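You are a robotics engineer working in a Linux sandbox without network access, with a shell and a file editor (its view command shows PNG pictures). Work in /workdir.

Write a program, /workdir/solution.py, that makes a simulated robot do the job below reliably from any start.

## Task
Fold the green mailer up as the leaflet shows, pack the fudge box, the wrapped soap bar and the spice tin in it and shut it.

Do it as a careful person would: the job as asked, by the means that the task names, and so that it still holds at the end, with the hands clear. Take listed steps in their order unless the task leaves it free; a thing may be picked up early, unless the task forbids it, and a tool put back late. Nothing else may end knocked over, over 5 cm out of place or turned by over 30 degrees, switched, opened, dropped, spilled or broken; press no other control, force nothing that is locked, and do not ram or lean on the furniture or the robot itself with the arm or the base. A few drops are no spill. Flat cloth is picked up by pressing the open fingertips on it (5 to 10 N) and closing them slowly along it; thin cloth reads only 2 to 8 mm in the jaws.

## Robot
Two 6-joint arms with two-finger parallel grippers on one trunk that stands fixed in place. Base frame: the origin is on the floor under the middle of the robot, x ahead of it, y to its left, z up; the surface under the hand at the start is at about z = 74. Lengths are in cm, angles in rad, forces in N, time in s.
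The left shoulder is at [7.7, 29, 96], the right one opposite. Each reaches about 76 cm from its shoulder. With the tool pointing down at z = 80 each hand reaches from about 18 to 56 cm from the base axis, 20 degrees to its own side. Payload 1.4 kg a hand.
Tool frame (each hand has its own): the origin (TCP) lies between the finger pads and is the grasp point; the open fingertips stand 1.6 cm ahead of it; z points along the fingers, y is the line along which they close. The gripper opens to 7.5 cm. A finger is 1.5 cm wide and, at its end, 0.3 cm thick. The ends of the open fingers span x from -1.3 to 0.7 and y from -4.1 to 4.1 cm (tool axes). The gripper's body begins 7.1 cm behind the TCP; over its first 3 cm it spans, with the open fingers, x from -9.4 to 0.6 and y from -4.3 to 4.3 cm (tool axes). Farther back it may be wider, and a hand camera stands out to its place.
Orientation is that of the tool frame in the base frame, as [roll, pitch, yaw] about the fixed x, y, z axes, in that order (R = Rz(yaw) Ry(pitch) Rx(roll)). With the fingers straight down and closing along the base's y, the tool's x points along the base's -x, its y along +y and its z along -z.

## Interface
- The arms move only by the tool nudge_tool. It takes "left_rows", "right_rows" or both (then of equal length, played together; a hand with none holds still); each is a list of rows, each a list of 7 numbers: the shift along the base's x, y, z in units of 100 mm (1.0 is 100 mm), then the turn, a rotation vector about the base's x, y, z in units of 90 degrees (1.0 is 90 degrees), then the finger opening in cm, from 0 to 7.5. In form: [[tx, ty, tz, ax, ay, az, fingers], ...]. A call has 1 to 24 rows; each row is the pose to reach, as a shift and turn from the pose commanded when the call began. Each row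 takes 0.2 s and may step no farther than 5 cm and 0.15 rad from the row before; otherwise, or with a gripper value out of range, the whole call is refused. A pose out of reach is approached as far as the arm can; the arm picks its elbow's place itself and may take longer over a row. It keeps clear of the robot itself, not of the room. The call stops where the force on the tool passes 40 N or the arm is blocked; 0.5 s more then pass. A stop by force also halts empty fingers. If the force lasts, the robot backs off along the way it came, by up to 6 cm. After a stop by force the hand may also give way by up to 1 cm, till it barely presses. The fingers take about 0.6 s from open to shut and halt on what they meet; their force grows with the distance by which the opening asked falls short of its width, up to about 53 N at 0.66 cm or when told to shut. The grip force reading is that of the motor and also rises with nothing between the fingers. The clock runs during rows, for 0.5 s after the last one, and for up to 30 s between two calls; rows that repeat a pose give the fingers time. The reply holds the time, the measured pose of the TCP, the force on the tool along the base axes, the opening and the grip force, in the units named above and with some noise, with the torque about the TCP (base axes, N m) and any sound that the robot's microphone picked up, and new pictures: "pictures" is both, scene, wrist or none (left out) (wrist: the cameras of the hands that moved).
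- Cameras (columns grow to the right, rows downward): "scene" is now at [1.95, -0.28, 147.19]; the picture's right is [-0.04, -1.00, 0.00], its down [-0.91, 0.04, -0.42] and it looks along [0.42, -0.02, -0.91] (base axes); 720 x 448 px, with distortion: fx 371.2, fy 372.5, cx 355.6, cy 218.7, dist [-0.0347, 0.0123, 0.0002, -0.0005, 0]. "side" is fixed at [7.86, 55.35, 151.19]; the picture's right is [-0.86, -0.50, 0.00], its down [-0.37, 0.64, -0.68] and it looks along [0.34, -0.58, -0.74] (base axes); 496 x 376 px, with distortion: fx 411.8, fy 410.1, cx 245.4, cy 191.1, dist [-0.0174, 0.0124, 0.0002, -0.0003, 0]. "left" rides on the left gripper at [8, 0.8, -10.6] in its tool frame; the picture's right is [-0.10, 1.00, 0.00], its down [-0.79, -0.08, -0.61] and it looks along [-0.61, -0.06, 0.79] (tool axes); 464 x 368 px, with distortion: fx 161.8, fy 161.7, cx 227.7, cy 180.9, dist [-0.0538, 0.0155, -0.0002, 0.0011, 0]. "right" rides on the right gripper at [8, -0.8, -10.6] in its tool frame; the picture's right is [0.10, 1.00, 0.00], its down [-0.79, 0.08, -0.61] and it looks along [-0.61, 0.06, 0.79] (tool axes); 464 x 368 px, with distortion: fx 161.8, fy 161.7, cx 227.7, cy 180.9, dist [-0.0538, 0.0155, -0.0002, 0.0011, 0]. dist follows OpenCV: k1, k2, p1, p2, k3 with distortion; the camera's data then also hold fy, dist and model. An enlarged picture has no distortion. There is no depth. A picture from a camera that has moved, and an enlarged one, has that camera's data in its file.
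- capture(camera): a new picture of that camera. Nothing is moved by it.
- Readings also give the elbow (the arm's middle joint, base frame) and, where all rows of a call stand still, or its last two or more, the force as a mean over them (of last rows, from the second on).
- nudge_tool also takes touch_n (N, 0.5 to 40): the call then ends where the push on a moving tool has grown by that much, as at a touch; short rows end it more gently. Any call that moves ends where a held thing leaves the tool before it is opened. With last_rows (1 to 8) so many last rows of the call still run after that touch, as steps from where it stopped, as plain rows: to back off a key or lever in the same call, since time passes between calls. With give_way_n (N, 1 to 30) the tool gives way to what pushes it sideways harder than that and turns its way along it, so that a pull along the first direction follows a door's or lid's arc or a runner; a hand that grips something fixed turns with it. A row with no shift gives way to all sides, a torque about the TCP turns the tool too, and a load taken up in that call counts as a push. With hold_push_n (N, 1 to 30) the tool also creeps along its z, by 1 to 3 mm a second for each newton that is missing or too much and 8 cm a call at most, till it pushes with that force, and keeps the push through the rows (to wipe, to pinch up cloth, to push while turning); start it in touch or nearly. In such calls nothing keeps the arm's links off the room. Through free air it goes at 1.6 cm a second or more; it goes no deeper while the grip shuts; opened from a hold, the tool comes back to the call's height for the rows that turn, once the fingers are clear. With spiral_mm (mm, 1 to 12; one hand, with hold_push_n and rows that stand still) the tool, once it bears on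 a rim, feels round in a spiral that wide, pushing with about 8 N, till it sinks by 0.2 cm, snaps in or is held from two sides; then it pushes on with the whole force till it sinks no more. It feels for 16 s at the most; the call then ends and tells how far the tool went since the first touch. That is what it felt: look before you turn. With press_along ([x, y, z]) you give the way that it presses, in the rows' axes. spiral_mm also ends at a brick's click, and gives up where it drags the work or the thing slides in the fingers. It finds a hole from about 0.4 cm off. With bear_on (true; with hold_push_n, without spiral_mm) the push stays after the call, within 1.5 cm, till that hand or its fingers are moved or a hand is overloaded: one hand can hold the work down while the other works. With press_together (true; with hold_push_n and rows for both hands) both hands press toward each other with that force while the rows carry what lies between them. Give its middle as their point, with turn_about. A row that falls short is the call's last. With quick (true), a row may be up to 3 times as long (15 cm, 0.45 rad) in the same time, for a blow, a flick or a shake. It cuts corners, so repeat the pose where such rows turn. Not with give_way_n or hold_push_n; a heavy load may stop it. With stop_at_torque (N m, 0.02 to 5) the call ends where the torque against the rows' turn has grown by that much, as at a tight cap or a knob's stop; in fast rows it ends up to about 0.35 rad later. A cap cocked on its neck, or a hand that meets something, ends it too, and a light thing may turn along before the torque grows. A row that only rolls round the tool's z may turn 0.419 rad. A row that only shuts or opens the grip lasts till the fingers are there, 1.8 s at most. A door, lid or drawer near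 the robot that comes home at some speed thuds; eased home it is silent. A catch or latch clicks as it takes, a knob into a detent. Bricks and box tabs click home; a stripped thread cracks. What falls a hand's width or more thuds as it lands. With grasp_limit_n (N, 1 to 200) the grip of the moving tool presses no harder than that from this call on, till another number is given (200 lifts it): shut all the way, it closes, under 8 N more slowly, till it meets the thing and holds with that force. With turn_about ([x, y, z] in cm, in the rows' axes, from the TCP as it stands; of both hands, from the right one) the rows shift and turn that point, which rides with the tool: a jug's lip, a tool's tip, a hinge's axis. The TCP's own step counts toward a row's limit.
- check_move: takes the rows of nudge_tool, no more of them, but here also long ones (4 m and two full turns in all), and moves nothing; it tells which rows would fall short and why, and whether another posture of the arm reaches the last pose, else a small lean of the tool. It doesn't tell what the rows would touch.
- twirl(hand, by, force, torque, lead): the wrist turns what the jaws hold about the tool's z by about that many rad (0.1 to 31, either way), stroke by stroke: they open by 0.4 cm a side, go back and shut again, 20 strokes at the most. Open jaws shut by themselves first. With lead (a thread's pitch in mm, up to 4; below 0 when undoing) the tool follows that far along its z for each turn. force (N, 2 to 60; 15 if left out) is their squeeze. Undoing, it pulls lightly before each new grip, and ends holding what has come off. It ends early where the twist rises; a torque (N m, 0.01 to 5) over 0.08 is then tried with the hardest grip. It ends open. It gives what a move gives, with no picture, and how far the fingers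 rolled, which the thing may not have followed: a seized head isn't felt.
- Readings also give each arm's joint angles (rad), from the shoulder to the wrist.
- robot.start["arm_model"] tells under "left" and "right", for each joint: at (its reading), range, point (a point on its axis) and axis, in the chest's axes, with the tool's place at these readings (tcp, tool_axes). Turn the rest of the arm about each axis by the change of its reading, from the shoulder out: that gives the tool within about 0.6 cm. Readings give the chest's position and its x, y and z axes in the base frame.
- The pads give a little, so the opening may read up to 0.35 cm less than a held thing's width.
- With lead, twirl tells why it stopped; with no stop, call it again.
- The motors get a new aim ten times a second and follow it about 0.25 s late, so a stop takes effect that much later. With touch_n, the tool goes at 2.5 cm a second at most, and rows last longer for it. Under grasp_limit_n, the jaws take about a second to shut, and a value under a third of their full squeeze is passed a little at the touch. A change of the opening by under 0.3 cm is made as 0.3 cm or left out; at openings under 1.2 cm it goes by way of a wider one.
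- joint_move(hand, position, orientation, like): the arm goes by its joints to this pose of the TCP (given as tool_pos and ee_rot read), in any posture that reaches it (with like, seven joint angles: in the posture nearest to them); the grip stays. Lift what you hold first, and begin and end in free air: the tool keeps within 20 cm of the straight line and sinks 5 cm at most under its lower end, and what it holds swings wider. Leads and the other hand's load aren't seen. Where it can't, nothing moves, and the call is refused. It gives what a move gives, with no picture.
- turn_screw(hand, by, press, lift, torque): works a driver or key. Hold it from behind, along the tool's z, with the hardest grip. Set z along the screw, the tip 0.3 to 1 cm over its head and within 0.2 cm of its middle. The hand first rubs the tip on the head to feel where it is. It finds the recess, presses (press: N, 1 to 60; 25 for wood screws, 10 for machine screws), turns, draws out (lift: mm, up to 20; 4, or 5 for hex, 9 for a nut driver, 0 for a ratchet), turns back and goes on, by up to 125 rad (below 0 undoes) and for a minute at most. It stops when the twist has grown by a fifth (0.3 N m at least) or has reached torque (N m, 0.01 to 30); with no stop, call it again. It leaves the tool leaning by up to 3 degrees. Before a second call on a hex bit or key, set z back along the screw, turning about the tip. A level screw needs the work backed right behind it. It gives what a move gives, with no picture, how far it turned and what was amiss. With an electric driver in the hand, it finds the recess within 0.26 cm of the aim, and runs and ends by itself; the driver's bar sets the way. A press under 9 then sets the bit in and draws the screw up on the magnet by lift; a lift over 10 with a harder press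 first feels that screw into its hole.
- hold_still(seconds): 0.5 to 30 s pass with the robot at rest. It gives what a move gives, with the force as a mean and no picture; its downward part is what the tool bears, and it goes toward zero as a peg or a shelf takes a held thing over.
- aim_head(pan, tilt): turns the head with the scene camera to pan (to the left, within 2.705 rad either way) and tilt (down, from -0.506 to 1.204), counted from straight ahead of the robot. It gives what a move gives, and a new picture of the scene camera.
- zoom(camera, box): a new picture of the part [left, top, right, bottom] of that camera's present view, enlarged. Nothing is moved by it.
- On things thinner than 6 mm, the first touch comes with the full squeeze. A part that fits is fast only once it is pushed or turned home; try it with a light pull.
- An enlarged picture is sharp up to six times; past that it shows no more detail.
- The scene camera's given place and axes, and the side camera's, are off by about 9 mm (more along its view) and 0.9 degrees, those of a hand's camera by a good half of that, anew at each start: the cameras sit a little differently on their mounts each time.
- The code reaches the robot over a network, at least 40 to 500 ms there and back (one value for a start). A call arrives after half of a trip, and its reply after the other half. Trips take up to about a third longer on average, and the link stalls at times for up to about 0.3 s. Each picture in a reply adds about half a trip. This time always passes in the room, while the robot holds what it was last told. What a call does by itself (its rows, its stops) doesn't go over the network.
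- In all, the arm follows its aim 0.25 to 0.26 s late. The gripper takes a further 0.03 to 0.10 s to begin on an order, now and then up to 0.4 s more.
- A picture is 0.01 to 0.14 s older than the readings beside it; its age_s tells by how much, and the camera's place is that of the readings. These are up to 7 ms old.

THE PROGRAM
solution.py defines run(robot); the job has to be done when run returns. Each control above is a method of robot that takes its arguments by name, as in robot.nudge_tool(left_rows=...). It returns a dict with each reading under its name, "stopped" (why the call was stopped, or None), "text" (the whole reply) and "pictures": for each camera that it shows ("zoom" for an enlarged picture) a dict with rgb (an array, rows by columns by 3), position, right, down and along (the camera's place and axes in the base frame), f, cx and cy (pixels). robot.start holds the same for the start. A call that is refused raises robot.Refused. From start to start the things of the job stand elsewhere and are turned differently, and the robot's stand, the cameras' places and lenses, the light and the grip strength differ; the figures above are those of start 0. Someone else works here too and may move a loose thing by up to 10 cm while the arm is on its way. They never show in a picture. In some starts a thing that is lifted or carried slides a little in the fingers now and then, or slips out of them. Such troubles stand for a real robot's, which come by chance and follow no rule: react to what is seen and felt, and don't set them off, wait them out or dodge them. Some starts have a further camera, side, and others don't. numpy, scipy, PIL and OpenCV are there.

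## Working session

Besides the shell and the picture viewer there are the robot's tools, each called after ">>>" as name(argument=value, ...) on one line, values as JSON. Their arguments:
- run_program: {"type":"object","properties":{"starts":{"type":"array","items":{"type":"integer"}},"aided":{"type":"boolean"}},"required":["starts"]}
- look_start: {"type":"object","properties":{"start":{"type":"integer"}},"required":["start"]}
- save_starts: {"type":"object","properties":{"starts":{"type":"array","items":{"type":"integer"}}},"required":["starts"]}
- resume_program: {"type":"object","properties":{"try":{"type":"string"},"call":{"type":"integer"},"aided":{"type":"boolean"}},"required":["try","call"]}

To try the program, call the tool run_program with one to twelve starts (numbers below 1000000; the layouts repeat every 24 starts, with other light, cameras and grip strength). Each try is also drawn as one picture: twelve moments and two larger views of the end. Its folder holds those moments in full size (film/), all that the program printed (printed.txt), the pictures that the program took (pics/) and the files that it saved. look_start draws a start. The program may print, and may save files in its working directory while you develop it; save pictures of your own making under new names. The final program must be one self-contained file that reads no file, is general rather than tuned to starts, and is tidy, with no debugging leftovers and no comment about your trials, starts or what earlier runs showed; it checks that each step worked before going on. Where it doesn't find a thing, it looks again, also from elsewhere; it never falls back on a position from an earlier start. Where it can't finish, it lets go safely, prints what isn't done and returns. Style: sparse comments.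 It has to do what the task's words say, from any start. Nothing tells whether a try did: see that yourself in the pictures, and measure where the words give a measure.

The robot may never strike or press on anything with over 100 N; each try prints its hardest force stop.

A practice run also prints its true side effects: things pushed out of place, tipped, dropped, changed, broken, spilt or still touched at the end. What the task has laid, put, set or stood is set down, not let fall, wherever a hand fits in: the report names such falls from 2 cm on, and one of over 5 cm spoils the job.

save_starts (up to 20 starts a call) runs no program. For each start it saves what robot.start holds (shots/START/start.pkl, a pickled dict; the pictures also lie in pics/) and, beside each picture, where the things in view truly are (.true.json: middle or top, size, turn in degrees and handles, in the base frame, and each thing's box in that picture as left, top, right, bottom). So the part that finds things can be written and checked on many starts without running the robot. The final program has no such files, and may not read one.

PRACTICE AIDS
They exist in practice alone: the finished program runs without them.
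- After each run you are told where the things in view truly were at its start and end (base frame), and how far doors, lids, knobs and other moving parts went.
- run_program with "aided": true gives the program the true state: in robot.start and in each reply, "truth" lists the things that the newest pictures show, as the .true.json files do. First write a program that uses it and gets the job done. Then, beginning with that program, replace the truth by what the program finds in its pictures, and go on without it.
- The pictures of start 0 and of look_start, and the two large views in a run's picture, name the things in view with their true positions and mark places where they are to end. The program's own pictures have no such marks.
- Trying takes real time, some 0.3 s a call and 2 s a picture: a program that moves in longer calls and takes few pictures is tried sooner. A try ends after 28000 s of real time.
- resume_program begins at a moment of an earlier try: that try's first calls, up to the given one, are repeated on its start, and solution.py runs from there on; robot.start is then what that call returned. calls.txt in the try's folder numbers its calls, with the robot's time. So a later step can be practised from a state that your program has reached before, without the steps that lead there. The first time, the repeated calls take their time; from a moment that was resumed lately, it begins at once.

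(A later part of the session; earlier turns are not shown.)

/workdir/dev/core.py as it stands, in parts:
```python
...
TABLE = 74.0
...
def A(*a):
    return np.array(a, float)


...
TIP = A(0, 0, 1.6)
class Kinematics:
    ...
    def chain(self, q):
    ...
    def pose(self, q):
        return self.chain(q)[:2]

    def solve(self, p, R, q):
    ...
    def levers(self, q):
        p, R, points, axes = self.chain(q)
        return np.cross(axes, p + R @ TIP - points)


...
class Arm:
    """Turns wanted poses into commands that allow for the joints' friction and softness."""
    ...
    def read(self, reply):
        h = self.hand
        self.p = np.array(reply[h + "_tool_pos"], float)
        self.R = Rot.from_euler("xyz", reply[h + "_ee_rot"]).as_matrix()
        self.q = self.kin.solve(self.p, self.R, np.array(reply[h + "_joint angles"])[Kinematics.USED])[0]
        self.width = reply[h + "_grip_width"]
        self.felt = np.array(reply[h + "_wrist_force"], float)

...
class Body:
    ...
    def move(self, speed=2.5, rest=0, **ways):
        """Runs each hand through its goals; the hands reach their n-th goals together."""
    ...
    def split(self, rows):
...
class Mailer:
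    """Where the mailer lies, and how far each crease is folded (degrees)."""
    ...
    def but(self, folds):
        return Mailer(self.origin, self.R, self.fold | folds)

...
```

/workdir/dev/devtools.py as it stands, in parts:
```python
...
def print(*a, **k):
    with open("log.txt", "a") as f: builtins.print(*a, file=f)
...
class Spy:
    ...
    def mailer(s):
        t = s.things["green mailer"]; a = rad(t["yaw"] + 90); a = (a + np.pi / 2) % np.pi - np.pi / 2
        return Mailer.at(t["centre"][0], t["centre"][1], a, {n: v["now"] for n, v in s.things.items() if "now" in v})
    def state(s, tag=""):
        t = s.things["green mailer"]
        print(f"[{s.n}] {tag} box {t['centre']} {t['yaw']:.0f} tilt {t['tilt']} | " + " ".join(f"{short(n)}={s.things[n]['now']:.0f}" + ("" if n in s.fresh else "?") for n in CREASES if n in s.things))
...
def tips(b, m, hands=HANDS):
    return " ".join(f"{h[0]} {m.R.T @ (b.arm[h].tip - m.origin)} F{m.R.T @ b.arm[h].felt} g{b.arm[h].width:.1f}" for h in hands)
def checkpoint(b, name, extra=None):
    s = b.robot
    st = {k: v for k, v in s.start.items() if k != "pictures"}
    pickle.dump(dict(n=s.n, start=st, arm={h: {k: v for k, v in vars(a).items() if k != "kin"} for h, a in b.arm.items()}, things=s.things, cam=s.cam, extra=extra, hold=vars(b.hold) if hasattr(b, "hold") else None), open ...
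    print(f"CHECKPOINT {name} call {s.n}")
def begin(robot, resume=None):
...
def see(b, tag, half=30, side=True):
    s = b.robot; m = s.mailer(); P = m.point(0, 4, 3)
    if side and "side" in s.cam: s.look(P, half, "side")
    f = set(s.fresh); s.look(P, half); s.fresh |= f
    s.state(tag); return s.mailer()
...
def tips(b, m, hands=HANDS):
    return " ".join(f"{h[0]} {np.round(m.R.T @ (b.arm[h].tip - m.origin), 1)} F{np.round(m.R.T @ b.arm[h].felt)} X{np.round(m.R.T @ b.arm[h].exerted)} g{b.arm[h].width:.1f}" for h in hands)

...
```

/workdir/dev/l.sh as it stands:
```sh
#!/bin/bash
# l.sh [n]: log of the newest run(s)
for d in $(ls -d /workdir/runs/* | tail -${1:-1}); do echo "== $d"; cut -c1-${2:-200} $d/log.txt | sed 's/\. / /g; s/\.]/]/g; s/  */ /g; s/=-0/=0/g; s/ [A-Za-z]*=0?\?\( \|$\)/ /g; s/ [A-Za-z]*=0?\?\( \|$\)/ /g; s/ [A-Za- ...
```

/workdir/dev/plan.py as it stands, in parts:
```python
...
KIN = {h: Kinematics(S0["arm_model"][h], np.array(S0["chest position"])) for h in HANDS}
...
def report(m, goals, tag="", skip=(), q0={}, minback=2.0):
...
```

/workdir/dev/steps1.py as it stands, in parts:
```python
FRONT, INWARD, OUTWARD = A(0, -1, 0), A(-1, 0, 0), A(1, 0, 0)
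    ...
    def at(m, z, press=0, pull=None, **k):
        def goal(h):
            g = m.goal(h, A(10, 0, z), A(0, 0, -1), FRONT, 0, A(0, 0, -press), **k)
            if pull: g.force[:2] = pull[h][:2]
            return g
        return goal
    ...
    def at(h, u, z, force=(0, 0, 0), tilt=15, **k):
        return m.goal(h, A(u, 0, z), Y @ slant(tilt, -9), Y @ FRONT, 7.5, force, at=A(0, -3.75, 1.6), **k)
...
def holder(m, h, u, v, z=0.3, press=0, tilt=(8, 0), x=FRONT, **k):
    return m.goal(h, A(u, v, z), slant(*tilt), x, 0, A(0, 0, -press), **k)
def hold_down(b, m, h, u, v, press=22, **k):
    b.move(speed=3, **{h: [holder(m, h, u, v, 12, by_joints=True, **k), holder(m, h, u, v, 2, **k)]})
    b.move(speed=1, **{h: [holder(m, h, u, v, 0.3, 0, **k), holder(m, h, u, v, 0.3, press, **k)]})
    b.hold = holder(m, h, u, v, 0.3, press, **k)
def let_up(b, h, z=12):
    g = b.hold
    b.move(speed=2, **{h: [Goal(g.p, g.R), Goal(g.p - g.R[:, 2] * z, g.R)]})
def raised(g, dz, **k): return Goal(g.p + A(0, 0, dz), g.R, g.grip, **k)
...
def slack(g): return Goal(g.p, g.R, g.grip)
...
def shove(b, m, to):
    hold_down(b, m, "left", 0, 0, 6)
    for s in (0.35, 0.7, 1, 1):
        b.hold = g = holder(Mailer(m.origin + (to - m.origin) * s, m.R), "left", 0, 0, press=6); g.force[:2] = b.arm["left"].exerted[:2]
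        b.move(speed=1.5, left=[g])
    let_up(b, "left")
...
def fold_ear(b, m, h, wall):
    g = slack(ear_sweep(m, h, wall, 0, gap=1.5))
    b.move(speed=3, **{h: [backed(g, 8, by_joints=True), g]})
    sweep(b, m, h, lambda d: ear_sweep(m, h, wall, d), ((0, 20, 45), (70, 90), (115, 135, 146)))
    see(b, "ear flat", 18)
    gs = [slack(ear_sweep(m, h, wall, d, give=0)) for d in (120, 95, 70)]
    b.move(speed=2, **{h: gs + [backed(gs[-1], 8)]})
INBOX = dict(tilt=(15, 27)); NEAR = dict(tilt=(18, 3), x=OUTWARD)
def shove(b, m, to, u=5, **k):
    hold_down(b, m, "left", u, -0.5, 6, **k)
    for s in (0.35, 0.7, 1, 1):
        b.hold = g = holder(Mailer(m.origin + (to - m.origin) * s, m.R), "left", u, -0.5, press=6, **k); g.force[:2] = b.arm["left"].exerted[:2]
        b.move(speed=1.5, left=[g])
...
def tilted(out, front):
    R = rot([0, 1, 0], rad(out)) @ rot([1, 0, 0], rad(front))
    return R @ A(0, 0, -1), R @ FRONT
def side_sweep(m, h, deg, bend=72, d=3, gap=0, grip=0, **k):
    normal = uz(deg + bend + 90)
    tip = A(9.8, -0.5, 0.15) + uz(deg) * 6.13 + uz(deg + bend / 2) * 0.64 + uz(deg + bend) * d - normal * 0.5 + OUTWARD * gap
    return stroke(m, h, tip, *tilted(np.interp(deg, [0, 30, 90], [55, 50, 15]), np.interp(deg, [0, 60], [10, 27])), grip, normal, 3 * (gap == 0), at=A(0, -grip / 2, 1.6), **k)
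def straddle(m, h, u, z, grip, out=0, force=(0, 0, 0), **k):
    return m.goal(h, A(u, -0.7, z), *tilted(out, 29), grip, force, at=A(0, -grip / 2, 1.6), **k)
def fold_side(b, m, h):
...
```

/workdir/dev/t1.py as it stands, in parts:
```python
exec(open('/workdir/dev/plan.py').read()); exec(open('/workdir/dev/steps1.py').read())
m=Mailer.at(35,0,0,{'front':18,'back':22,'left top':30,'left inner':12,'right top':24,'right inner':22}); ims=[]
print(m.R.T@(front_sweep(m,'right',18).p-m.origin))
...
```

>>> resume_program(try="034_start7", call=86, aided=true)

```text
start 7: the program crashed; ended at 199 s after 12 calls; force stops 0; side effects: gift box is still touched; picture: runs/035_start7/film.png
truly, at the start (base frame, cm): green mailer middle [36.7, -3.3, 74.1], turned -53.0 degrees; fudge box middle [35.0, -34.4, 75.0], turned -104.0 degrees; green mailer inside top [37.0, -3.1, 74.3], turned -53.0 degrees; wrapped soap bar middle [49.4, -33.0, 75.0], turned -94.0 degrees; spice tin middle [44.8, 30.7, 75.0], turned -104.0 degrees; green mailer right front ear middle [37.0, -18.1, 74.1], turned to -0.0 degrees (shut 90.0, open 0.0); green mailer front wall middle [29.7, -8.5, 74.1], turned to 0.0 degrees (shut 90.0, open 0.0); green mailer right outer wall middle [44.4, -13.7, 74.1], turned to -0.0 degrees (shut 90.0, open 0.0); green mailer right wall top middle [46.4, -16.4, 74.1], turned to 0.0 degrees (shut 90.0, open 0.0); green mailer left outer wall middle [28.9, 7.0, 74.1], turned to -0.0 degrees (shut 90.0, open 0.0); green mailer left wall top middle [26.9, 9.7, 74.1], turned to 0.0 degrees (shut 90.0, open 0.0); green mailer right inner wall middle [48.4, -19.1, 74.1], turned to 0.0 degrees (shut 90.0, open 0.0); green mailer left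 front ear middle [22.6, 1.2, 74.1], turned to -0.0 degrees (shut 90.0, open 0.0); green mailer left inner wall middle [24.9, 12.4, 74.1], turned to 0.0 degrees (shut 90.0, open 0.0); green mailer left back ear middle [36.3, 11.4, 74.1], turned to 0.0 degrees (shut 90.0, open 0.0); green mailer back wall middle [43.6, 1.9, 74.1], turned to -0.0 degrees (shut 90.0, open 0.0)
truly, at the end (base frame, cm): green mailer middle [37.3, -0.3, 74.1], turned -87.0 degrees; fudge box middle [35.0, -34.4, 75.0], turned -104.0 degrees; green mailer inside top [37.7, -0.3, 74.3], turned -87.0 degrees; wrapped soap bar middle [49.4, -33.0, 75.0], turned -94.0 degrees; spice tin middle [44.8, 30.7, 75.0], turned -104.0 degrees; green mailer left outer wall middle [36.6, 12.6, 74.1], turned to 0.0 degrees (shut 90.0, open 0.0); green mailer left front ear middle [30.1, 11.3, 76.9], turned to -0.8 degrees (shut 90.0, open 0.0); green mailer front wall middle [30.7, -0.7, 77.0], turned to 72.6 degrees (shut 90.0, open 0.0); green mailer left back ear middle [43.5, 12.0, 76.8], turned to -0.8 degrees (shut 90.0, open 0.0); green mailer back wall middle [44.2, 0.1, 76.9], turned to 65.7 degrees (shut 90.0, open 0.0); green mailer left wall top middle [36.4, 15.9, 74.2], turned to 1.4 degrees (shut 90.0, open 0.0); green mailer left inner wall middle [36.2, 18.6, 76.0], turned to 37.1 degrees (shut 90.0, open 0.0); green mailer right inner wall middle [38.3, -19.2, 76.1], turned to 39.6 degrees (shut 90.0, open 0.0); green mailer right front ear middle [31.4, -12.6, 76.9], turned to -0.8 degrees (shut 90.0, open 0.0); green mailer left lid wing middle [46.6, 11.2, 85.0], turned to 1.1 degrees (shut 90.0, open 0.0); green mailer lid middle [47.2, 0.2, 84.9], turned to 5.4 degrees (shut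 90.0, open 0.0)
truly, parts that move: green mailer right front ear turns from 90 (shut) to 0 (open) degrees: -0 at the start, -0.8 to -0 on the way, -0.8 at the end; green mailer front wall turns from 90 (shut) to 0 (open) degrees: 0 at the start, 0 to 73.3 on the way, 72.6 at the end; green mailer right outer wall turns from 90 (shut) to 0 (open) degrees: -0 at the start, -3 to -0 on the way, -1.4 at the end; green mailer right wall top turns from 90 (shut) to 0 (open) degrees: 0 at the start, 0 to 1.5 on the way, 0.8 at the end; green mailer left outer wall turns from 90 (shut) to 0 (open) degrees: -0 at the start, -3 to 0.1 on the way, 0 at the end; green mailer left wall top turns from 90 (shut) to 0 (open) degrees: 0 at the start, 0 to 2.8 on the way, 1.4 at the end; green mailer right inner wall turns from 90 (shut) to 0 (open) degrees: 0 at the start, 0 to 40.7 on the way, 39.6 at the end; green mailer left front ear turns from 90 (shut) to 0 (open) degrees: -0 at the start, -0.8 to -0 on the way, -0.8 at the end
Traceback (most recent call last):
  File "solution.py", line 628, in run
    hold_down(b, m, "left", 5, -0.5, 18, **INBOX); m = see(b, "held"); checkpoint(b, "held")
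    ~~~~~~~~~^^^^^^^^^^^^^^^^^^^^^^^^^^^^^^^^^^^^
  File "solution.py", line 501, in hold_down
    b.move(speed=1, **{h: [holder(m, h, u, v, 0.3, 0, **k), holder(m, h, u, v, 0.3, press, **k)]})
    ~~~~~~^^^^^^^^^^^^^^^^^^^^^^^^^^^^^^^^^^^^^^^^^^^^^^^^^^^^^^^^^^^^^^^^^^^^^^^^^^^^^^^^^^^^^^^^
  File "solution.py", line 195, in move
    return self.send({h: r + r[-1:] * rest for h, r in rows.items()}, **options)
           ~~~~~~~~~^^^^^^^^^^^^^^^^^^^^^^^^^^^^^^^^^^^^^^^^^^^^^^^^^^^^^^^^^^^^
  File "solution.py", line 421, in _strict
    see(b, "ABORT"); raise RuntimeError("stopped")
                     ^^^^^^^^^^^^^^^^^^^^^^^^^^^^^
RuntimeError: stopped
```

```bash
cd /workdir && dev/l.sh 1 220
```

```text
== /workdir/runs/035_start7
[94] shoved box [37.3, -0.3, 74.4] -87 tilt 0 | front=73 back=66 lid=5 flap=-1? LO=-1 LT=1 LI=37 LFE=-1 LBE=-1 LW=1 RO=-1? RT=1 RI=40 RFE=-1 RBE=-1? RW=19?
 >>[96] left hand out of reach, approached as far as the arm can: row 7 (row 7: the arm would meet the robot's body; short by 0.7 cm and 0.017 rad)
[98] ABORT box [37.3, -0.3, 74.1] -87 tilt 0 | front=73 back=66 lid=5 flap=-1? LT=1 LI=37 LFE=-1 LBE=-1 LW=1 RO=-1? RT=1? RI=40 RFE=-1 RBE=-1? RW=19?
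    see(b, "ABORT"); raise RuntimeError("stopped")
                     ^^^^^^^^^^^^^^^^^^^^^^^^^^^^^
RuntimeError: stopped
```

```bash
cd /workdir && tail -4 runs/035_start7/calls.txt | cut -c1-900; cat > dev/t5.py <<'E'
exec(open('/workdir/dev/plan.py').read())
for run in ('034_start7','035_start7'):
  L=pickle.load(open(f'/workdir/runs/{run}/log.pkl','rb'))
  for l in L[-4:]:
    if l['h']=='left':
        for k in ('want','q','cmd'):
            p,R=KIN['left'].pose(l[k]); print(l['n'],k,l[k],'tip',p+R@TIP,'z',R[:,2],'cam',p+R@A(8.7,.8,-11.7), KIN['left'].chain(l[k])[2][3])
E
python3 dev/t5.py; grep -l "robot's body" runs/*/log.txt runs/*/printed.txt
```

```text
95 195.5 s nudge_tool
96 197.7 s nudge_tool
97 198.0 s zoom
98 198.4 s zoom
88 want [0.69 0.41 2.27 0.15 1.49 0.81] tip [29.26  5.02 75.98] z [ 0.19 -0.26 -0.95] cam [18.15  8.04 86.96] [ 28.31  11.73 101.  ]
88 q [0.69 0.42 2.27 0.17 1.5  0.81] tip [28.79  5.46 75.63] z [ 0.17 -0.24 -0.96] cam [17.87  8.23 86.86] [ 28.29  11.68 100.79]
88 cmd [0.69 0.43 2.28 0.13 1.51 0.83] tip [28.96  5.4  75.17] z [ 0.19 -0.24 -0.95] cam [17.84  8.06 86.25] [ 28.07  11.74 100.32]
89 want [0.69 0.47 2.28 0.08 1.49 0.81] tip [29.26  5.02 74.27] z [ 0.19 -0.26 -0.95] cam [18.15  8.04 85.26] [28.31 11.73 99.29]
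89 q [0.69 0.47 2.28 0.09 1.5  0.81] tip [29.2   5.11 74.26] z [ 0.19 -0.25 -0.95] cam [18.11  8.02 85.3 ] [28.32 11.67 99.33]
89 cmd [0.69 0.55 2.34 0.15 1.59 0.8 ] tip [25.14 10.51 70.31] z [ 0.09 -0.05 -1.  ] cam [15.29 10.93 82.8 ] [27.37 12.32 96.17]
95 want [ 0.67  0.46  2.23 -0.06  1.69  0.75] tip [36.54  4.68 75.98] z [ 0.45 -0.21 -0.87] cam [22.73  6.82 83.58] [ 29.36  11.44 100.11]
95 q [ 0.67  0.47  2.23 -0.04  1.7   0.76] tip [36.07  5.23 75.56] z [ 0.44 -0.19 -0.88] cam [22.39  7.14 83.47] [29.35 11.48 99.96]
95 cmd [ 0.68  0.48  2.24 -0.08  1.71  0.77] tip [36.22  5.04 75.16] z [ 0.45 -0.19 -0.87] cam [22.4   6.85 82.85] [29.1  11.46 99.42]
96 want [ 0.67  0.52  2.24 -0.13  1.69  0.75] tip [36.54  4.68 74.28] z [ 0.45 -0.21 -0.87] cam [22.73  6.82 81.88] [29.36 11.44 98.41]
96 q [ 0.67  0.52  2.25 -0.12  1.7   0.76] tip [36.06  5.16 74.05] z [ 0.44 -0.19 -0.87] cam [22.32  7.15 81.83] [29.14 11.59 98.35]
96 cmd [0.68 0.62 2.31 0.03 1.72 0.75] tip [29.14 11.12 68.72] z [ 0.23  0.01 -0.97] cam [17.56 11.1  79.63] [28.15 12.23 94.75]
runs/020_start7/log.txt
runs/022_start7/log.txt
runs/027_start7/log.txt
runs/034_start7/log.txt
runs/035_start7/log.txt
runs/008_start11/printed.txt
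runs/011_start11/printed.txt
runs/014_start7/printed.txt
```

View /workdir/runs/035_start7/film.png

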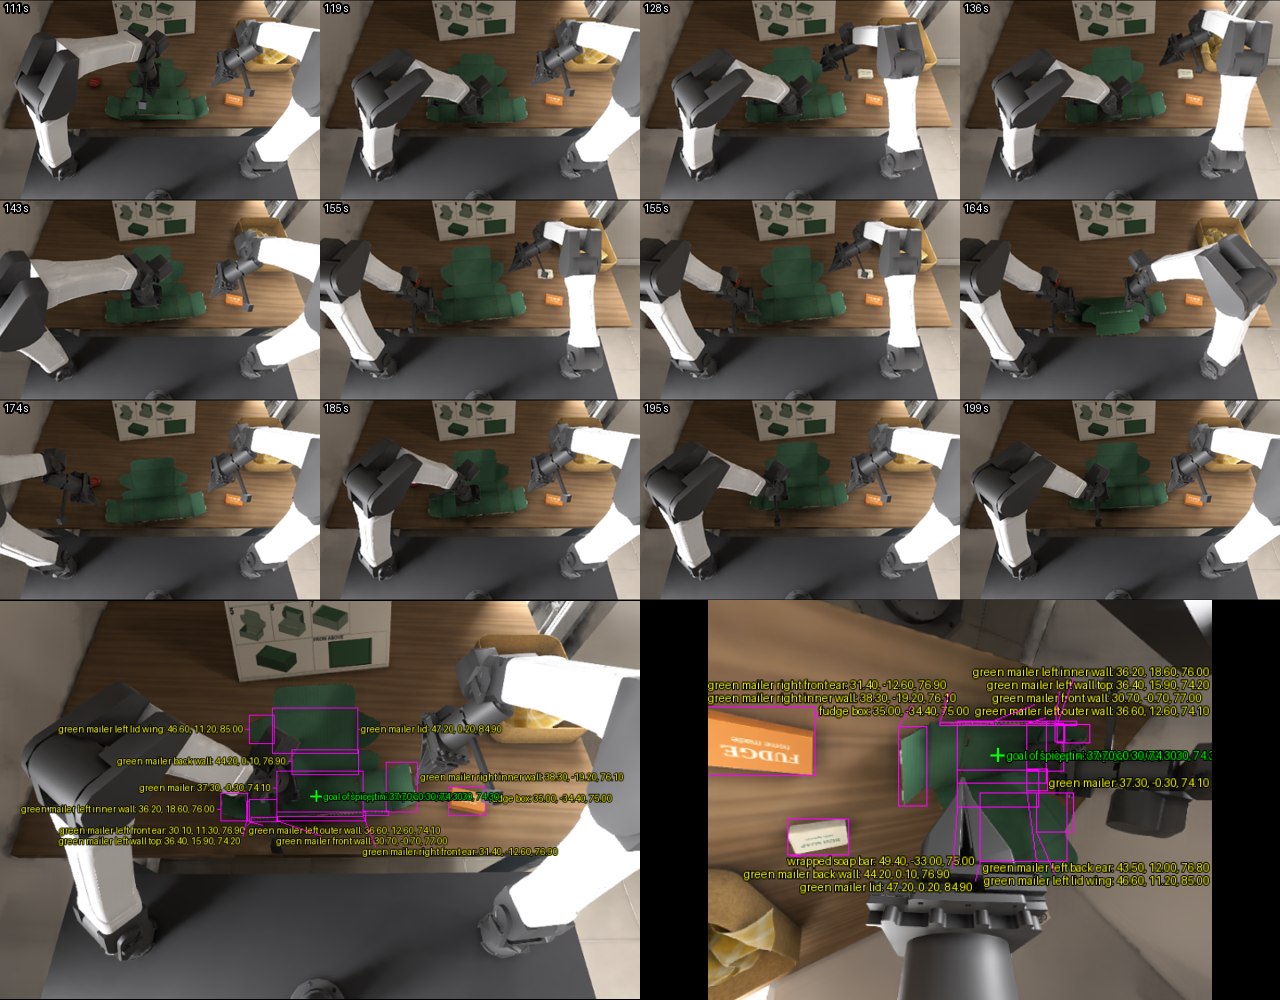

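```bash
cd /workdir && cat > dev/t3.py <<'E'
exec(open('/workdir/dev/plan.py').read()); exec(open('/workdir/dev/steps1.py').read())
m=Mailer.at(36,0,0,{'front':88,'back':88,'lid':7,'right outer':90,'right top':90,'right front ear':90,'right back ear':90,'left outer':90,'left top':90,'left inner':90,'left front ear':90,'left back ear':90})
def disp(h,g):
    K=KIN[h]; q=K.solve(g.p,g.R,K.at)[0]; dq=K.levers(q)@g.force/100/Arm.STIFF; p,R=K.pose(q+dq); return f'dq{dq} tip{p+R@TIP-g.p-g.R@TIP} w{m.R.T@(K.chain(q)[2][3]-m.origin)} {m.R.T@(K.chain(q)[2][5]-m.origin)}'
for u,v,t,x in ((5,-.5,(18,3),OUTWARD),(5,-.5,(22,5),OUTWARD),(4.5,-.5,(27,5),OUTWARD),(5,-1.5,(20,12),A(1,-1,0)),(6,-2.5,(8,20),FRONT),(6,-1,(10,8),A(1,-.4,0))):
    H=holder(m,'left',u,v,press=18,tilt=t,x=x); print(u,v,t,x,disp('left',H))
    for a,g in ((0,(6.5,6,4.5,10)),(55,(7,3,3.5))):
        k=m.but({'right inner':a}); report(k,{'left':H,'right':straddle(k,'right',*g)},f'  P{a}',skip=['base'])
E
python3 dev/t3.py
```

```text
5 -0.5 (18, 3) [1. 0. 0.] dq[0.   0.08 0.05 0.06 0.01 0.  ] tip[-4.35  3.78 -3.72] w[-7.58 -2.86 26.16] [-5.35 -1.31 15.62]
  P0 | l ik0.0 j2:1.08 tab6.4 x29..40 lid:1.2,left wing:1.3 | r ik0.0 j2:0.87 tab11.1 x19..40 flap:1.0,lid:1.2 | hands 0.2
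  P55 | l ik0.0 j2:1.08 tab6.4 x29..40 lid:1.2,left wing:1.3 | r ik0.0 j2:0.94 tab8.2 x19..40 right inner:0.3,right top:0.9 | hands 0.2
5 -0.5 (22, 5) [1. 0. 0.] dq[0.   0.08 0.05 0.09 0.02 0.01] tip[-5.04  4.46 -3.91] w[-9.14 -3.89 25.83] [-6.4  -1.84 15.53]
  P0 | l ik0.0 j2:0.99 tab6.1 x28..40 left inner:0.8,left top:0.8 | r ik0.0 j2:0.87 tab11.1 x19..40 flap:1.0,lid:1.2 | hands 0.7
  P55 | l ik0.0 j2:0.99 tab6.1 x28..40 left inner:0.8,left top:0.8 | r ik0.0 j2:0.94 tab8.2 x19..40 right inner:0.3,right top:0.9 | hands 0.3
4.5 -0.5 (27, 5) [1. 0. 0.] dq[0.   0.08 0.05 0.12 0.04 0.01] tip[-5.42  5.06 -4.2 ] w[-10.41  -4.18  25.4 ] [-7.23 -1.82 15.35]
  P0 | l ik0.0 j2:0.94 tab5.8 x28..40 left inner:0.6,left top:0.6 | r ik0.0 j2:0.87 tab11.1 x19..40 flap:1.0,lid:1.2 | hands 1.0
  P55 | l ik0.0 j2:0.94 tab5.8 x28..40 left inner:0.6,left top:0.6 | r ik0.0 j2:0.94 tab8.2 x19..40 right inner:0.3,right top:0.9 | hands 0.1
5 -1.5 (20, 12) [ 1. -1.  0.] dq[ 0.    0.08  0.05  0.09  0.04 -0.01] tip[-4.73  4.6  -3.81] w[-10.01  -4.2   25.63] [-7.17 -1.37 15.49]
  P0 | l ik0.0 j2:0.95 tab6.0 x24..43 left inner:-0.1,lid:-0.0 | r ik0.0 j2:0.87 tab11.1 x19..40 flap:1.0,lid:1.2 | hands 0.4
  P55 | l ik0.0 j2:0.95 tab6.0 x24..43 left inner:-0.1,lid:-0.0 | r ik0.0 j2:0.94 tab8.2 x19..40 right inner:0.3,right top:0.9 | hands 0.4
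6 -2.5 (8, 20) [ 0. -1.  0.] dq[ 0.    0.08  0.05  0.1   0.01 -0.01] tip[-5.07  4.59 -3.58] w[-10.25  -6.51  25.7 ] [-8.13 -3.34 15.48]
  P0 | l ik0.0 j2:0.86 tab6.0 x19..40 left inner:0.0,left top:0.0 | r ik0.0 j2:0.87 tab11.1 x19..40 flap:1.0,lid:1.2 | hands 3.5
  P55 | l ik0.0 j2:0.86 tab6.0 x19..40 left inner:0.0,left top:0.0 | r ik0.0 j2:0.94 tab8.2 x19..40 right inner:0.3,right top:0.9 | hands 2.7
6 -1 (10, 8) [ 1.  -0.4  0. ] dq[ 0.    0.08  0.05  0.03 -0.02  0.01] tip[-3.82  2.81 -3.46] w[-6.19 -3.17 26.23] [-4.51 -1.47 15.57]
  P0 | l ik0.0 j2:1.12 tab6.6 x28..42 lid:-0.0,left inner:0.7 | r ik0.0 j2:0.87 tab11.1 x19..40 flap:1.0,lid:1.2 | hands 0.2
  P55 | l ik0.0 j2:1.12 tab6.6 x28..42 lid:-0.0,left inner:0.7 | r ik0.0 j2:0.94 tab8.2 x19..40 right inner:0.3,right top:0.9 | hands 0.2
```

```bash
cd /workdir && python3 - <<'E'
s=open('dev/steps1.py').read()
s=s.replace("grip, normal, 3 * (gap == 0), at=A(0, -grip / 2, 1.6)","grip, normal, 3 * (gap == 0), at=A(0, grip / 2, 1.6)")
s=s.replace("*tilted(out, 29), grip, force, at=A(0, -grip / 2, 1.6)","*tilted(out, 27), grip, force, at=A(0, grip / 2, 1.6)")
s=s.replace("INBOX = dict(tilt=(15, 27)); NEAR = dict(tilt=(18, 3), x=OUTWARD)","INBOX = NEAR = dict(tilt=(18, 4), x=OUTWARD)")
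s=s.replace("""    b.move(speed=3, **{h: [holder(m, h, u, v, 12, by_joints=True, **k), holder(m, h, u, v, 2, **k)]})""",
"""    b.move(speed=3, **{h: [holder(m, h, u + 12, v - 3, 14, by_joints=True, **k), holder(m, h, u, v - 1, 11, **k), holder(m, h, u, v, 2, **k)]})""")
open('dev/steps1.py','w').write(s)
E
python3 dev/t3.py | head -6
cat > dev/exp07.py <<'E'

def run(robot):
    b, s, _ = begin(robot, ("034_start7", "back"))
    m = s.mailer()
    shove(b, m, A(37, 0, TABLE), **NEAR); let_up(b, "left", 3); m = see(b, "shoved", side=False)
    b.hold = holder(m, "left", 5.5, -0.7, 0.3, 20, **INBOX); b.move(speed=1, left=[raised(b.hold, 1.5), slack(b.hold), b.hold])
    m = see(b, "held"); checkpoint(b, "held")
    fold_ear(b, m, "right", "back"); m = see(b, "ear", 18)
    fold_ear(b, m, "right", "front"); m = see(b, "ears", 18); checkpoint(b, "ears")
    fold_side(b, m, "right"); m = see(b, "side", 18); checkpoint(b, "side")
E
cat dev/core.py dev/devtools.py dev/steps1.py dev/exp07.py > solution.py
```

```text
5 -0.5 (18, 3) [1. 0. 0.] dq[0.   0.08 0.05 0.06 0.01 0.  ] tip[-4.35  3.78 -3.72] w[-7.58 -2.86 26.16] [-5.35 -1.31 15.62]
  P0 | l ik0.0 j2:1.08 tab6.4 x29..40 lid:1.2,left wing:1.3 | r ik0.0 j2:0.76 tab10.5 x19..40 flap:0.7,lid:0.8 | hands 4.0
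  P55 | l ik0.0 j2:1.08 tab6.4 x29..40 lid:1.2,left wing:1.3 | r ik0.0 j2:0.85 tab8.7 x19..40 right outer:0.5,right top:0.6 | hands 2.3
5 -0.5 (22, 5) [1. 0. 0.] dq[0.   0.08 0.05 0.09 0.02 0.01] tip[-5.04  4.46 -3.91] w[-9.14 -3.89 25.83] [-6.4  -1.84 15.53]
  P0 | l ik0.0 j2:0.99 tab6.1 x28..40 left inner:0.8,left top:0.8 | r ik0.0 j2:0.76 tab10.5 x19..40 flap:0.7,lid:0.8 | hands 4.7
  P55 | l ik0.0 j2:0.99 tab6.1 x28..40 left inner:0.8,left top:0.8 | r ik0.0 j2:0.85 tab8.7 x19..40 right outer:0.5,right top:0.6 | hands 3.1
```

>>> resume_program(try="034_start7", call=86, aided=true)

```text
start 7: the program ran to its end; ended at 247 s after 46 calls; force stops 0; side effects: gift box is still touched; picture: runs/036_start7/film.png
truly, at the start (base frame, cm): green mailer middle [36.7, -3.3, 74.1], turned -53.0 degrees; fudge box middle [35.0, -34.4, 75.0], turned -104.0 degrees; green mailer inside top [37.0, -3.1, 74.3], turned -53.0 degrees; wrapped soap bar middle [49.4, -33.0, 75.0], turned -94.0 degrees; spice tin middle [44.8, 30.7, 75.0], turned -104.0 degrees; green mailer right front ear middle [37.0, -18.1, 74.1], turned to -0.0 degrees (shut 90.0, open 0.0); green mailer front wall middle [29.7, -8.5, 74.1], turned to 0.0 degrees (shut 90.0, open 0.0); green mailer right outer wall middle [44.4, -13.7, 74.1], turned to -0.0 degrees (shut 90.0, open 0.0); green mailer right wall top middle [46.4, -16.4, 74.1], turned to 0.0 degrees (shut 90.0, open 0.0); green mailer left outer wall middle [28.9, 7.0, 74.1], turned to -0.0 degrees (shut 90.0, open 0.0); green mailer left wall top middle [26.9, 9.7, 74.1], turned to 0.0 degrees (shut 90.0, open 0.0); green mailer right inner wall middle [48.4, -19.1, 74.1], turned to 0.0 degrees (shut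 90.0, open 0.0); green mailer left front ear middle [22.6, 1.2, 74.1], turned to -0.0 degrees (shut 90.0, open 0.0); green mailer left inner wall middle [24.9, 12.4, 74.1], turned to 0.0 degrees (shut 90.0, open 0.0); green mailer left back ear middle [36.3, 11.4, 74.1], turned to 0.0 degrees (shut 90.0, open 0.0); green mailer back wall middle [43.6, 1.9, 74.1], turned to -0.0 degrees (shut 90.0, open 0.0)
truly, at the end (base frame, cm): green mailer middle [37.3, -0.6, 74.1], turned -85.0 degrees; fudge box middle [35.0, -34.4, 75.0], turned -104.0 degrees; green mailer inside top [37.7, -0.6, 74.3], turned -85.0 degrees; wrapped soap bar middle [49.4, -33.0, 75.0], turned -94.0 degrees; spice tin middle [44.8, 30.7, 75.0], turned -104.0 degrees; green mailer left outer wall middle [36.3, 12.3, 74.1], turned to 0.0 degrees (shut 90.0, open 0.0); green mailer right front ear middle [33.4, -10.8, 77.9], turned to 82.3 degrees (shut 90.0, open 0.0); green mailer left front ear middle [29.4, 10.8, 76.7], turned to -0.7 degrees (shut 90.0, open 0.0); green mailer front wall middle [30.4, -1.2, 76.9], turned to 63.8 degrees (shut 90.0, open 0.0); green mailer left back ear middle [43.6, 11.9, 76.6], turned to -0.8 degrees (shut 90.0, open 0.0); green mailer left wall top middle [36.0, 15.6, 74.2], turned to 1.4 degrees (shut 90.0, open 0.0); green mailer right back ear middle [43.4, -10.3, 77.9], turned to 74.3 degrees (shut 90.0, open 0.0); green mailer back wall middle [44.7, 0.0, 76.7], turned to 56.6 degrees (shut 90.0, open 0.0); green mailer right outer wall middle [38.4, -13.4, 74.2], turned to 1.4 degrees (shut 90.0, open 0.0); green mailer left inner wall middle [35.8, 18.3, 76.0], turned to 37.1 degrees (shut 90.0, open 0.0); green mailer right lid wing middle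 [49.1, -10.5, 84.5], turned to 19.3 degrees (shut 90.0, open 0.0)
truly, parts that move: green mailer right front ear turns from 90 (shut) to 0 (open) degrees: -0 at the start, -0.8 to 154 on the way, 82.3 at the end; green mailer front wall turns from 90 (shut) to 0 (open) degrees: 0 at the start, 0 to 80.6 on the way, 63.8 at the end; green mailer right outer wall turns from 90 (shut) to 0 (open) degrees: -0 at the start, -0 to 13.1 on the way, 1.4 at the end; green mailer right wall top turns from 90 (shut) to 0 (open) degrees: 0 at the start, 0 to 10.7 on the way, -0 at the end; green mailer left outer wall turns from 90 (shut) to 0 (open) degrees: -0 at the start, -1.3 to -0 on the way, 0 at the end; green mailer left wall top turns from 90 (shut) to 0 (open) degrees: 0 at the start, 0 to 1.9 on the way, 1.4 at the end; green mailer right inner wall turns from 90 (shut) to 0 (open) degrees: 0 at the start, 0 to 87.9 on the way, 46.5 at the end; green mailer left front ear turns from 90 (shut) to 0 (open) degrees: -0 at the start, -0.8 to -0 on the way, -0.7 at the end
```

```bash
cd /workdir && dev/l.sh 1 220
```

```text
== /workdir/runs/036_start7
[94] shoved box [37.3, -0.6, 74.4] -85 tilt 0 | front=72 back=65 lid=5 flap=-1? LO=-1 LT=2 LI=37 LFE=-1 LBE=-1 LW=1 RO=-1? RT=1? RI=40 RFE=-1 RBE=-1? RW=19?
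[97] held box [37.3, -0.6, 74.1] -85 tilt 0 | front=72 back=65 lid=5 flap=-1? LT=2 LI=37 LFE=-1 LBE=-1 LW=1 RO=-1? RT=1? RI=40 RFE=-1 RBE=-1? RW=19?
CHECKPOINT held call 97
(0, 20, 45) gain 0.8 l [-5.5 -1 0.2] F[-1 -2 25] X[ 1 1 -20] g0.0 r [12.4 2.5 2.4] F[ 1 2 -1] X[-1 0 1] g0.0
[99] box [37.3, -0.6, 74.1] -85 tilt 0 | front=72 back=66 lid=5? flap=-1? LT=2 LI=37? LFE=-1 LBE=-1 LW=1? RT=1 RI=40 RFE=-1 RBE=58 RW=19?
(70, 90) gain 0.8 l [-5.5 -1.1 0.2] F[-1 -1 26] X[ 1 1 -20] g0.0 r [9.8 1.9 3.2] F[ 1 1 -2] X[-1 1 0] g0.0
[100] box [37.3, -0.6, 74.1] -85 tilt 0 | front=72 back=62 lid=5? flap=-1? LT=1 LI=37? LFE=-1 LBE=-1 LW=1? RT=1 RI=40 RFE=-1 RBE=91 RW=19?
(115, 135, 146) gain 0.9 l [-5.7 -1.3 0.1] F[-1 -0 24] X[ 1 0 -20] g0.0 r [6.9 4.9 3.5] F[ 3 -2 1] X[-1 1 -1] g0.0
[101] box [37.3, -0.6, 74.1] -85 tilt 0 | front=72 back=56 lid=5 flap=-1? LT=1 LI=37? LFE=-1 LBE=-1 LW=1? RT=1 RI=40? RFE=-1 RBE=140 RW=19
[103] ear flat box [37.3, -0.6, 74.1] -85 tilt 0 | front=72 back=56 lid=5 flap=-1? LT=1 LI=37? LFE=-1 LBE=-1 LW=1? RT=1 RI=40? RFE=-1 RBE=140 RW=19
[106] ear box [37.3, -0.6, 74.1] -85 tilt 0 | front=72 back=57 lid=5? flap=-1? LT=1 LI=37? LFE=-1 LBE=-1 LW=1? RT=1 RI=40 RFE=-1 RBE=74 RW=19?
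(0, 20, 45) gain 0.8 l [-5.6 -1.2 0.1] F[-3 -0 24] X[ 1 -0 -20] g0.0 r [12.4 -3.5 2.7] F[ 1 -3 0] X[-0 1 1] g0.0
[108] box [37.3, -0.6, 74.1] -85 tilt 0 | front=81 back=57 lid=5? flap=-1? LT=1 LI=37? LFE=-1 LBE=-1 LW=1? RT=1 RI=40 RFE=47 RBE=74 RW=19?
(70, 90) gain 0.8 l [-5.5 -1.1 0.2] F[-1 -0 26] X[ 1 1 -20] g0.0 r [ 9.8 -2.6 3.3] F[ 1 -2 1] X[-1 -0 1] g0.0
[109] box [37.3, -0.6, 74.1] -85 tilt 0 | front=75 back=57 lid=5? flap=-1? LT=1 LI=37? LFE=-1 LBE=-1 LW=1? RT=1 RI=40 RFE=88 RBE=74 RW=19?
(115, 135, 146) gain 0.8 l [-5.7 -1.1 0.1] F[-0 -1 26] X[ 1 1 -20] g0.0 r [ 6.6 -4.7 3 ] F[ 0 2 -1] X[ 0 -1 1] g0.0
[110] box [37.3, -0.6, 74.1] -85 tilt 0 | front=64 back=57 lid=5? flap=-1? LT=1 LI=37 LFE=-1 LBE=-1 LW=1? RT=1 RI=40? RFE=154 RBE=74 RW=19?
[112] ear flat box [37.3, -0.6, 74.1] -85 tilt 0 | front=64 back=57 lid=5? flap=-1? LT=1 LI=37 LFE=-1 LBE=-1 LW=1? RT=1 RI=40? RFE=154 RBE=74 RW=19?
[115] ears box [37.3, -0.6, 74.1] -85 tilt 0 | front=64 back=57 lid=5? flap=-1? LT=1 LI=37 LFE=-1 LBE=-1 LW=1? RT=1 RI=40 RFE=82 RBE=74? RW=19?
CHECKPOINT ears call 115
(0, 15, 30) gain 0.8 l [-5.4 -1 0.2] F[-2 -1 25] X[ 1 0 -20] g0.0 r [14.7 -1 6.9] F[ 3 1 -0] X[-1 0 -0] g0.0
[117] box [37.3, -0.6, 74.1] -85 tilt 0 | front=64 back=57 lid=5? flap=-1? LT=1 LI=37? LFE=-1 LBE=-1 LW=1? RO=13 RT=11 RI=88 RFE=82 RBE=74 RW=19?
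(45, 60) gain 0.8 l [-5.5 -1.1 0.2] F[-0 0 24] X[ 1 0 -20] g0.0 r [10.8 -1.2 8.4] F[1 2 0] X[ 0 0 -0] g0.0
[118] box [37.3, -0.6, 74.1] -85 tilt 0 | front=64 back=57 lid=5? flap=-1? LT=1 LI=37? LFE=-1 LBE=-1 LW=1? RO=1 RI=46 RFE=82 RBE=74 RW=19?
(75, 90) gain 0.8 l [-5.7 -1.2 0.1] F[-1 -1 25] X[ 0 1 -20] g0.0 r [ 7.1 -1.3 7.4] F[ 2 -1 -0] X[-0 -0 0] g0.0
[119] box [37.3, -0.6, 74.1] -85 tilt 0 | front=64 back=57 lid=5? flap=-1? LT=1 LI=37 LFE=-1 LBE=-1 LW=1? RO=1 RI=46? RFE=82 RBE=74 RW=19?
[121] outer up box [37.3, -0.6, 74.1] -85 tilt 0 | front=64 back=57 lid=5? flap=-1? LT=1 LI=37 LFE=-1 LBE=-1 LW=1? RO=1 RI=46? RFE=82 RBE=74 RW=19?
CHECKPOINT outer call 121
l [-5.7 -1.2 0.1] F[-1 -0 26] X[ 0 1 -20] g0.0 r [ 9.5 -2.1 5.6] F[-1 -1 1] X[0 0 1] g5.1
[122] box [37.3, -0.6, 74.1] -85 tilt 0 | front=64 back=57 lid=5? flap=-1? LT=1 LI=37? LFE=-1 LBE=-1 LW=1? RO=1 RI=46 RFE=82 RBE=74 RW=19?
l [-5.7 -1.2 0.1] F[-1 -0 25] X[ 0 1 -20] g0.0 r [ 9.9 -2.4 4.2] F[ 2 -2 1] X[-0 -0 2] g4.4
[123] box [37.3, -0.6, 74.1] -85 tilt 0 | front=64 back=57 lid=5? flap=-1? LT=1 LI=37? LFE=-1 LBE=-1 LW=1? RO=1 RI=46 RFE=82 RBE=74 RW=19?
l [-5.7 -1.2 0.1] F[-1 -0 25] X[ 0 1 -20] g0.0 r [ 9.9 -2.8 2.8] F[-0 -1 1] X[-0 0 1] g4.1
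[124] box [37.3, -0.6, 74.1] -85 tilt 0 | front=64 back=57 lid=5? flap=-1? LT=1 LI=37? LFE=-1 LBE=-1 LW=1? RO=1 RI=46 RFE=82 RBE=74 RW=19?
l [-5.7 -1.2 0.1] F[-2 -0 26] X[ 0 1 -20] g0.0 r [ 9.6 -2.4 1.9] F[ 2 -0 0] X[-0 1 -0] g3.5
[125] box [37.3, -0.6, 74.1] -85 tilt 0 | front=64 back=57 lid=5? flap=-1? LT=1 LI=37? LFE=-1 LBE=-1 LW=1? RO=1 RI=46 RFE=82 RBE=74 RW=19?
l [-5.6 -1.2 0.1] F[-1 -0 24] X[ 0 1 -20] g0.0 r [ 9.5 -1.5 1.4] F[0 0 2] X[-0 0 -0] g2.5
[126] box [37.3, -0.6, 74.1] -85 tilt 0 | front=64 back=57 lid=5? flap=-1? LT=1 LI=37? LFE=-1 LBE=-1 LW=1? RO=1 RI=46 RFE=82 RBE=74 RW=19?
l [-5.6 -1.2 0.1] F[-1 -0 26] X[ 0 1 -20] g0.0 r [ 9.5 -1.4 1.4] F[-0 1 1] X[-0 -0 0] g0.4
[127] box [37.3, -0.6, 74.1] -85 tilt 0 | front=64 back=57 lid=5? flap=-1? LT=1 LI=37? LFE=-1 LBE=-1 LW=1? RO=1 RI=46 RFE=94 RBE=74 RW=19?
[129] pinched box [37.3, -0.6, 74.1] -85 tilt 0 | front=64 back=57 lid=5? flap=-1? LT=1 LI=37? LFE=-1 LBE=-1 LW=1? RO=1 RI=46 RFE=94 RBE=74 RW=19?
[132] side box [37.3, -0.6, 74.1] -85 tilt 0 | front=64 back=57 lid=5 flap=-1? LT=1 LI=37 LFE=-1 LBE=-1 LW=1? RO=1 RI=46? RFE=82 RBE=74 RW=19
CHECKPOINT side call 132
```

```bash
cd /workdir && cat >> dev/steps1.py <<'E'
def fold_side(b, m, h):
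    def at(u, z, out, front, fu=0, fz=0, grip=0):
        return m.goal(h, A(u, -0.6, z), *tilted(out, front), grip, A(fu, 0, fz), at=A(0, grip / 2, 1.6))
    g = at(23, 1.4, 60, 8)
    b.move(speed=3, **{h: [raised(g, 7, by_joints=True), g]})
    for leg in ([(17.6, 1.4, 60, 8, -1.5, 0.5)], [(16.5, 2.8, 58, 10, -2, 1.5)], [(14.75, 5.1, 52, 15, -1.5, 1.5)], [(12.3, 6.9, 42, 22, -2, 0.7)], [(9.8, 8, 30, 26, -2, 0), (7, 7.8, 15, 27, -1.5, -2)]):
        b.move(speed=1, **{h: [at(*p) for p in leg]}); print(tips(b, m)); b.robot.state()
    see(b, "outer up", 18); checkpoint(b, "outer")
    for leg in ([(6.5, 7.3, 15, 27, 0, -3, 5)], [(6.5, 6, 10, 27, 0, -4, 4.5)], [(6.6, 4.5, 5, 27, 0, -5, 4.2)], [(7, 3, 0, 27, 0, -4, 3.5)], [(7.8, 2, 0, 27, 0, -2, 2.5)], [(8.9, 2, 0, 27, 0, -2, 0.5)] * 3):
        b.move(speed=1, **{h: [at(*p) for p in leg]}); print(tips(b, m)); b.robot.state()
    see(b, "pinched", 18)
    b.move(speed=1, **{h: [at(8.2, 2, 0, 27, grip=2.5), at(8.2, 10, 0, 27, grip=2.5)]})
E
cat > dev/exp07.py <<'E'

def run(robot):
    b, s, _ = begin(robot, ("036_start7", "ears"))
    m = s.mailer()
    fold_side(b, m, "right"); m = see(b, "side", 18); checkpoint(b, "side")
E
cat > dev/l.sh <<'E'
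#!/bin/bash
# l.sh [n] [width]: log of the newest run(s), showing only creases that changed
for d in $(ls -d /workdir/runs/* | tail -${1:-1}); do echo "== $d"; python3 /workdir/dev/l.py $d/log.txt | cut -c1-${2:-200}; tail -3 $d/printed.txt; done
E
cat > dev/l.py <<'E'
import sys, re
last = {}; lastbox = None; pend = ""
for l in open(sys.argv[1]):
    l = re.sub(r"\s+", " ", l.rstrip()).replace(". ", " ").replace(".]", "]").replace("[ ", "[").replace("np.float64", "")
    m = re.match(r"(\[\d+\].*?) ?box (.*?) \| (.*)", l)
    if m:
        out = []
        for w in m.group(3).split():
            k, v = w.split("="); old = v.endswith("?"); v = int(v.rstrip("?"))
            if not old and abs(last.get(k, 0) - v) > 1: out.append(f"{k}={v}"); last[k] = v
        box = "" if m.group(2) == lastbox else " box " + m.group(2); lastbox = m.group(2)
        print(pend + m.group(1) + box + " | " + " ".join(out)); pend = ""
    else:
        if pend: print(pend)
        pend = l + " "
print(pend)
E
cat dev/core.py dev/devtools.py dev/steps1.py dev/exp07.py > solution.py
```

```text
(no output)
```

>>> resume_program(try="036_start7", call=115, aided=true)

```text
start 7: the program ran to its end; ended at 249 s after 19 calls; force stops 0; side effects: gift box is still touched; gift box right inner is still touched; picture: runs/037_start7/film.png
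truly, at the start (base frame, cm): green mailer middle [36.7, -3.3, 74.1], turned -53.0 degrees; fudge box middle [35.0, -34.4, 75.0], turned -104.0 degrees; green mailer inside top [37.0, -3.1, 74.3], turned -53.0 degrees; wrapped soap bar middle [49.4, -33.0, 75.0], turned -94.0 degrees; spice tin middle [44.8, 30.7, 75.0], turned -104.0 degrees; green mailer right front ear middle [37.0, -18.1, 74.1], turned to -0.0 degrees (shut 90.0, open 0.0); green mailer front wall middle [29.7, -8.5, 74.1], turned to 0.0 degrees (shut 90.0, open 0.0); green mailer right outer wall middle [44.4, -13.7, 74.1], turned to -0.0 degrees (shut 90.0, open 0.0); green mailer right wall top middle [46.4, -16.4, 74.1], turned to 0.0 degrees (shut 90.0, open 0.0); green mailer left outer wall middle [28.9, 7.0, 74.1], turned to -0.0 degrees (shut 90.0, open 0.0); green mailer left wall top middle [26.9, 9.7, 74.1], turned to 0.0 degrees (shut 90.0, open 0.0); green mailer right inner wall middle [48.4, -19.1, 74.1], turned to 0.0 degrees (shut 90.0, open 0.0); green mailer left front ear middle [22.6, 1.2, 74.1], turned to -0.0 degrees (shut 90.0, open 0.0); green mailer left inner wall middle [24.9, 12.4, 74.1], turned to 0.0 degrees (shut 90.0, open 0.0); green mailer left back ear middle [36.3, 11.4, 74.1], turned to 0.0 degrees (shut 90.0, open 0.0); green mailer back wall middle [43.6, 1.9, 74.1], turned to -0.0 degrees (shut 90.0, open 0.0)
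truly, at the end (base frame, cm): green mailer middle [37.4, -0.6, 74.1], turned -85.0 degrees; fudge box middle [34.7, -34.1, 75.0], turned -98.0 degrees; green mailer inside top [37.8, -0.6, 74.3], turned -85.0 degrees; wrapped soap bar middle [49.4, -33.0, 75.0], turned -94.0 degrees; spice tin middle [44.8, 30.7, 75.0], turned -104.0 degrees; green mailer right inner wall middle [38.2, -10.0, 82.2], turned to 65.7 degrees (shut 90.0, open 0.0); green mailer right wall top middle [38.4, -12.5, 80.3], turned to 10.0 degrees (shut 90.0, open 0.0); green mailer left outer wall middle [36.3, 12.3, 74.1], turned to 0.0 degrees (shut 90.0, open 0.0); green mailer left front ear middle [29.4, 10.8, 76.7], turned to -0.7 degrees (shut 90.0, open 0.0); green mailer right front ear middle [33.5, -10.8, 77.9], turned to 82.3 degrees (shut 90.0, open 0.0); green mailer right outer wall middle [38.3, -11.4, 77.0], turned to 70.5 degrees (shut 90.0, open 0.0); green mailer front wall middle [30.4, -1.2, 76.9], turned to 63.6 degrees (shut 90.0, open 0.0); green mailer left back ear middle [43.5, 12.0, 76.7], turned to -0.8 degrees (shut 90.0, open 0.0); green mailer left wall top middle [36.0, 15.6, 74.2], turned to 1.4 degrees (shut 90.0, open 0.0); green mailer right back ear middle [43.2, -10.1, 77.9], turned to 78.4 degrees (shut 90.0, open 0.0); green mailer back wall middle [44.6, 0.0, 76.8], turned to 60.0 degrees (shut 90.0, open 0.0)
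truly, parts that move: green mailer right front ear turns from 90 (shut) to 0 (open) degrees: -0 at the start, -0.8 to 154 on the way, 82.3 at the end; green mailer front wall turns from 90 (shut) to 0 (open) degrees: 0 at the start, 0 to 80.6 on the way, 63.6 at the end; green mailer right outer wall turns from 90 (shut) to 0 (open) degrees: -0 at the start, -0 to 98.8 on the way, 70.5 at the end; green mailer right wall top turns from 90 (shut) to 0 (open) degrees: 0 at the start, 0 to 20.3 on the way, 10 at the end; green mailer left outer wall turns from 90 (shut) to 0 (open) degrees: -0 at the start, -1.3 to -0 on the way, 0 at the end; green mailer left wall top turns from 90 (shut) to 0 (open) degrees: 0 at the start, 0 to 1.9 on the way, 1.4 at the end; green mailer right inner wall turns from 90 (shut) to 0 (open) degrees: 0 at the start, 0 to 96.1 on the way, 65.7 at the end; green mailer left front ear turns from 90 (shut) to 0 (open) degrees: -0 at the start, -0.8 to -0 on the way, -0.7 at the end
```

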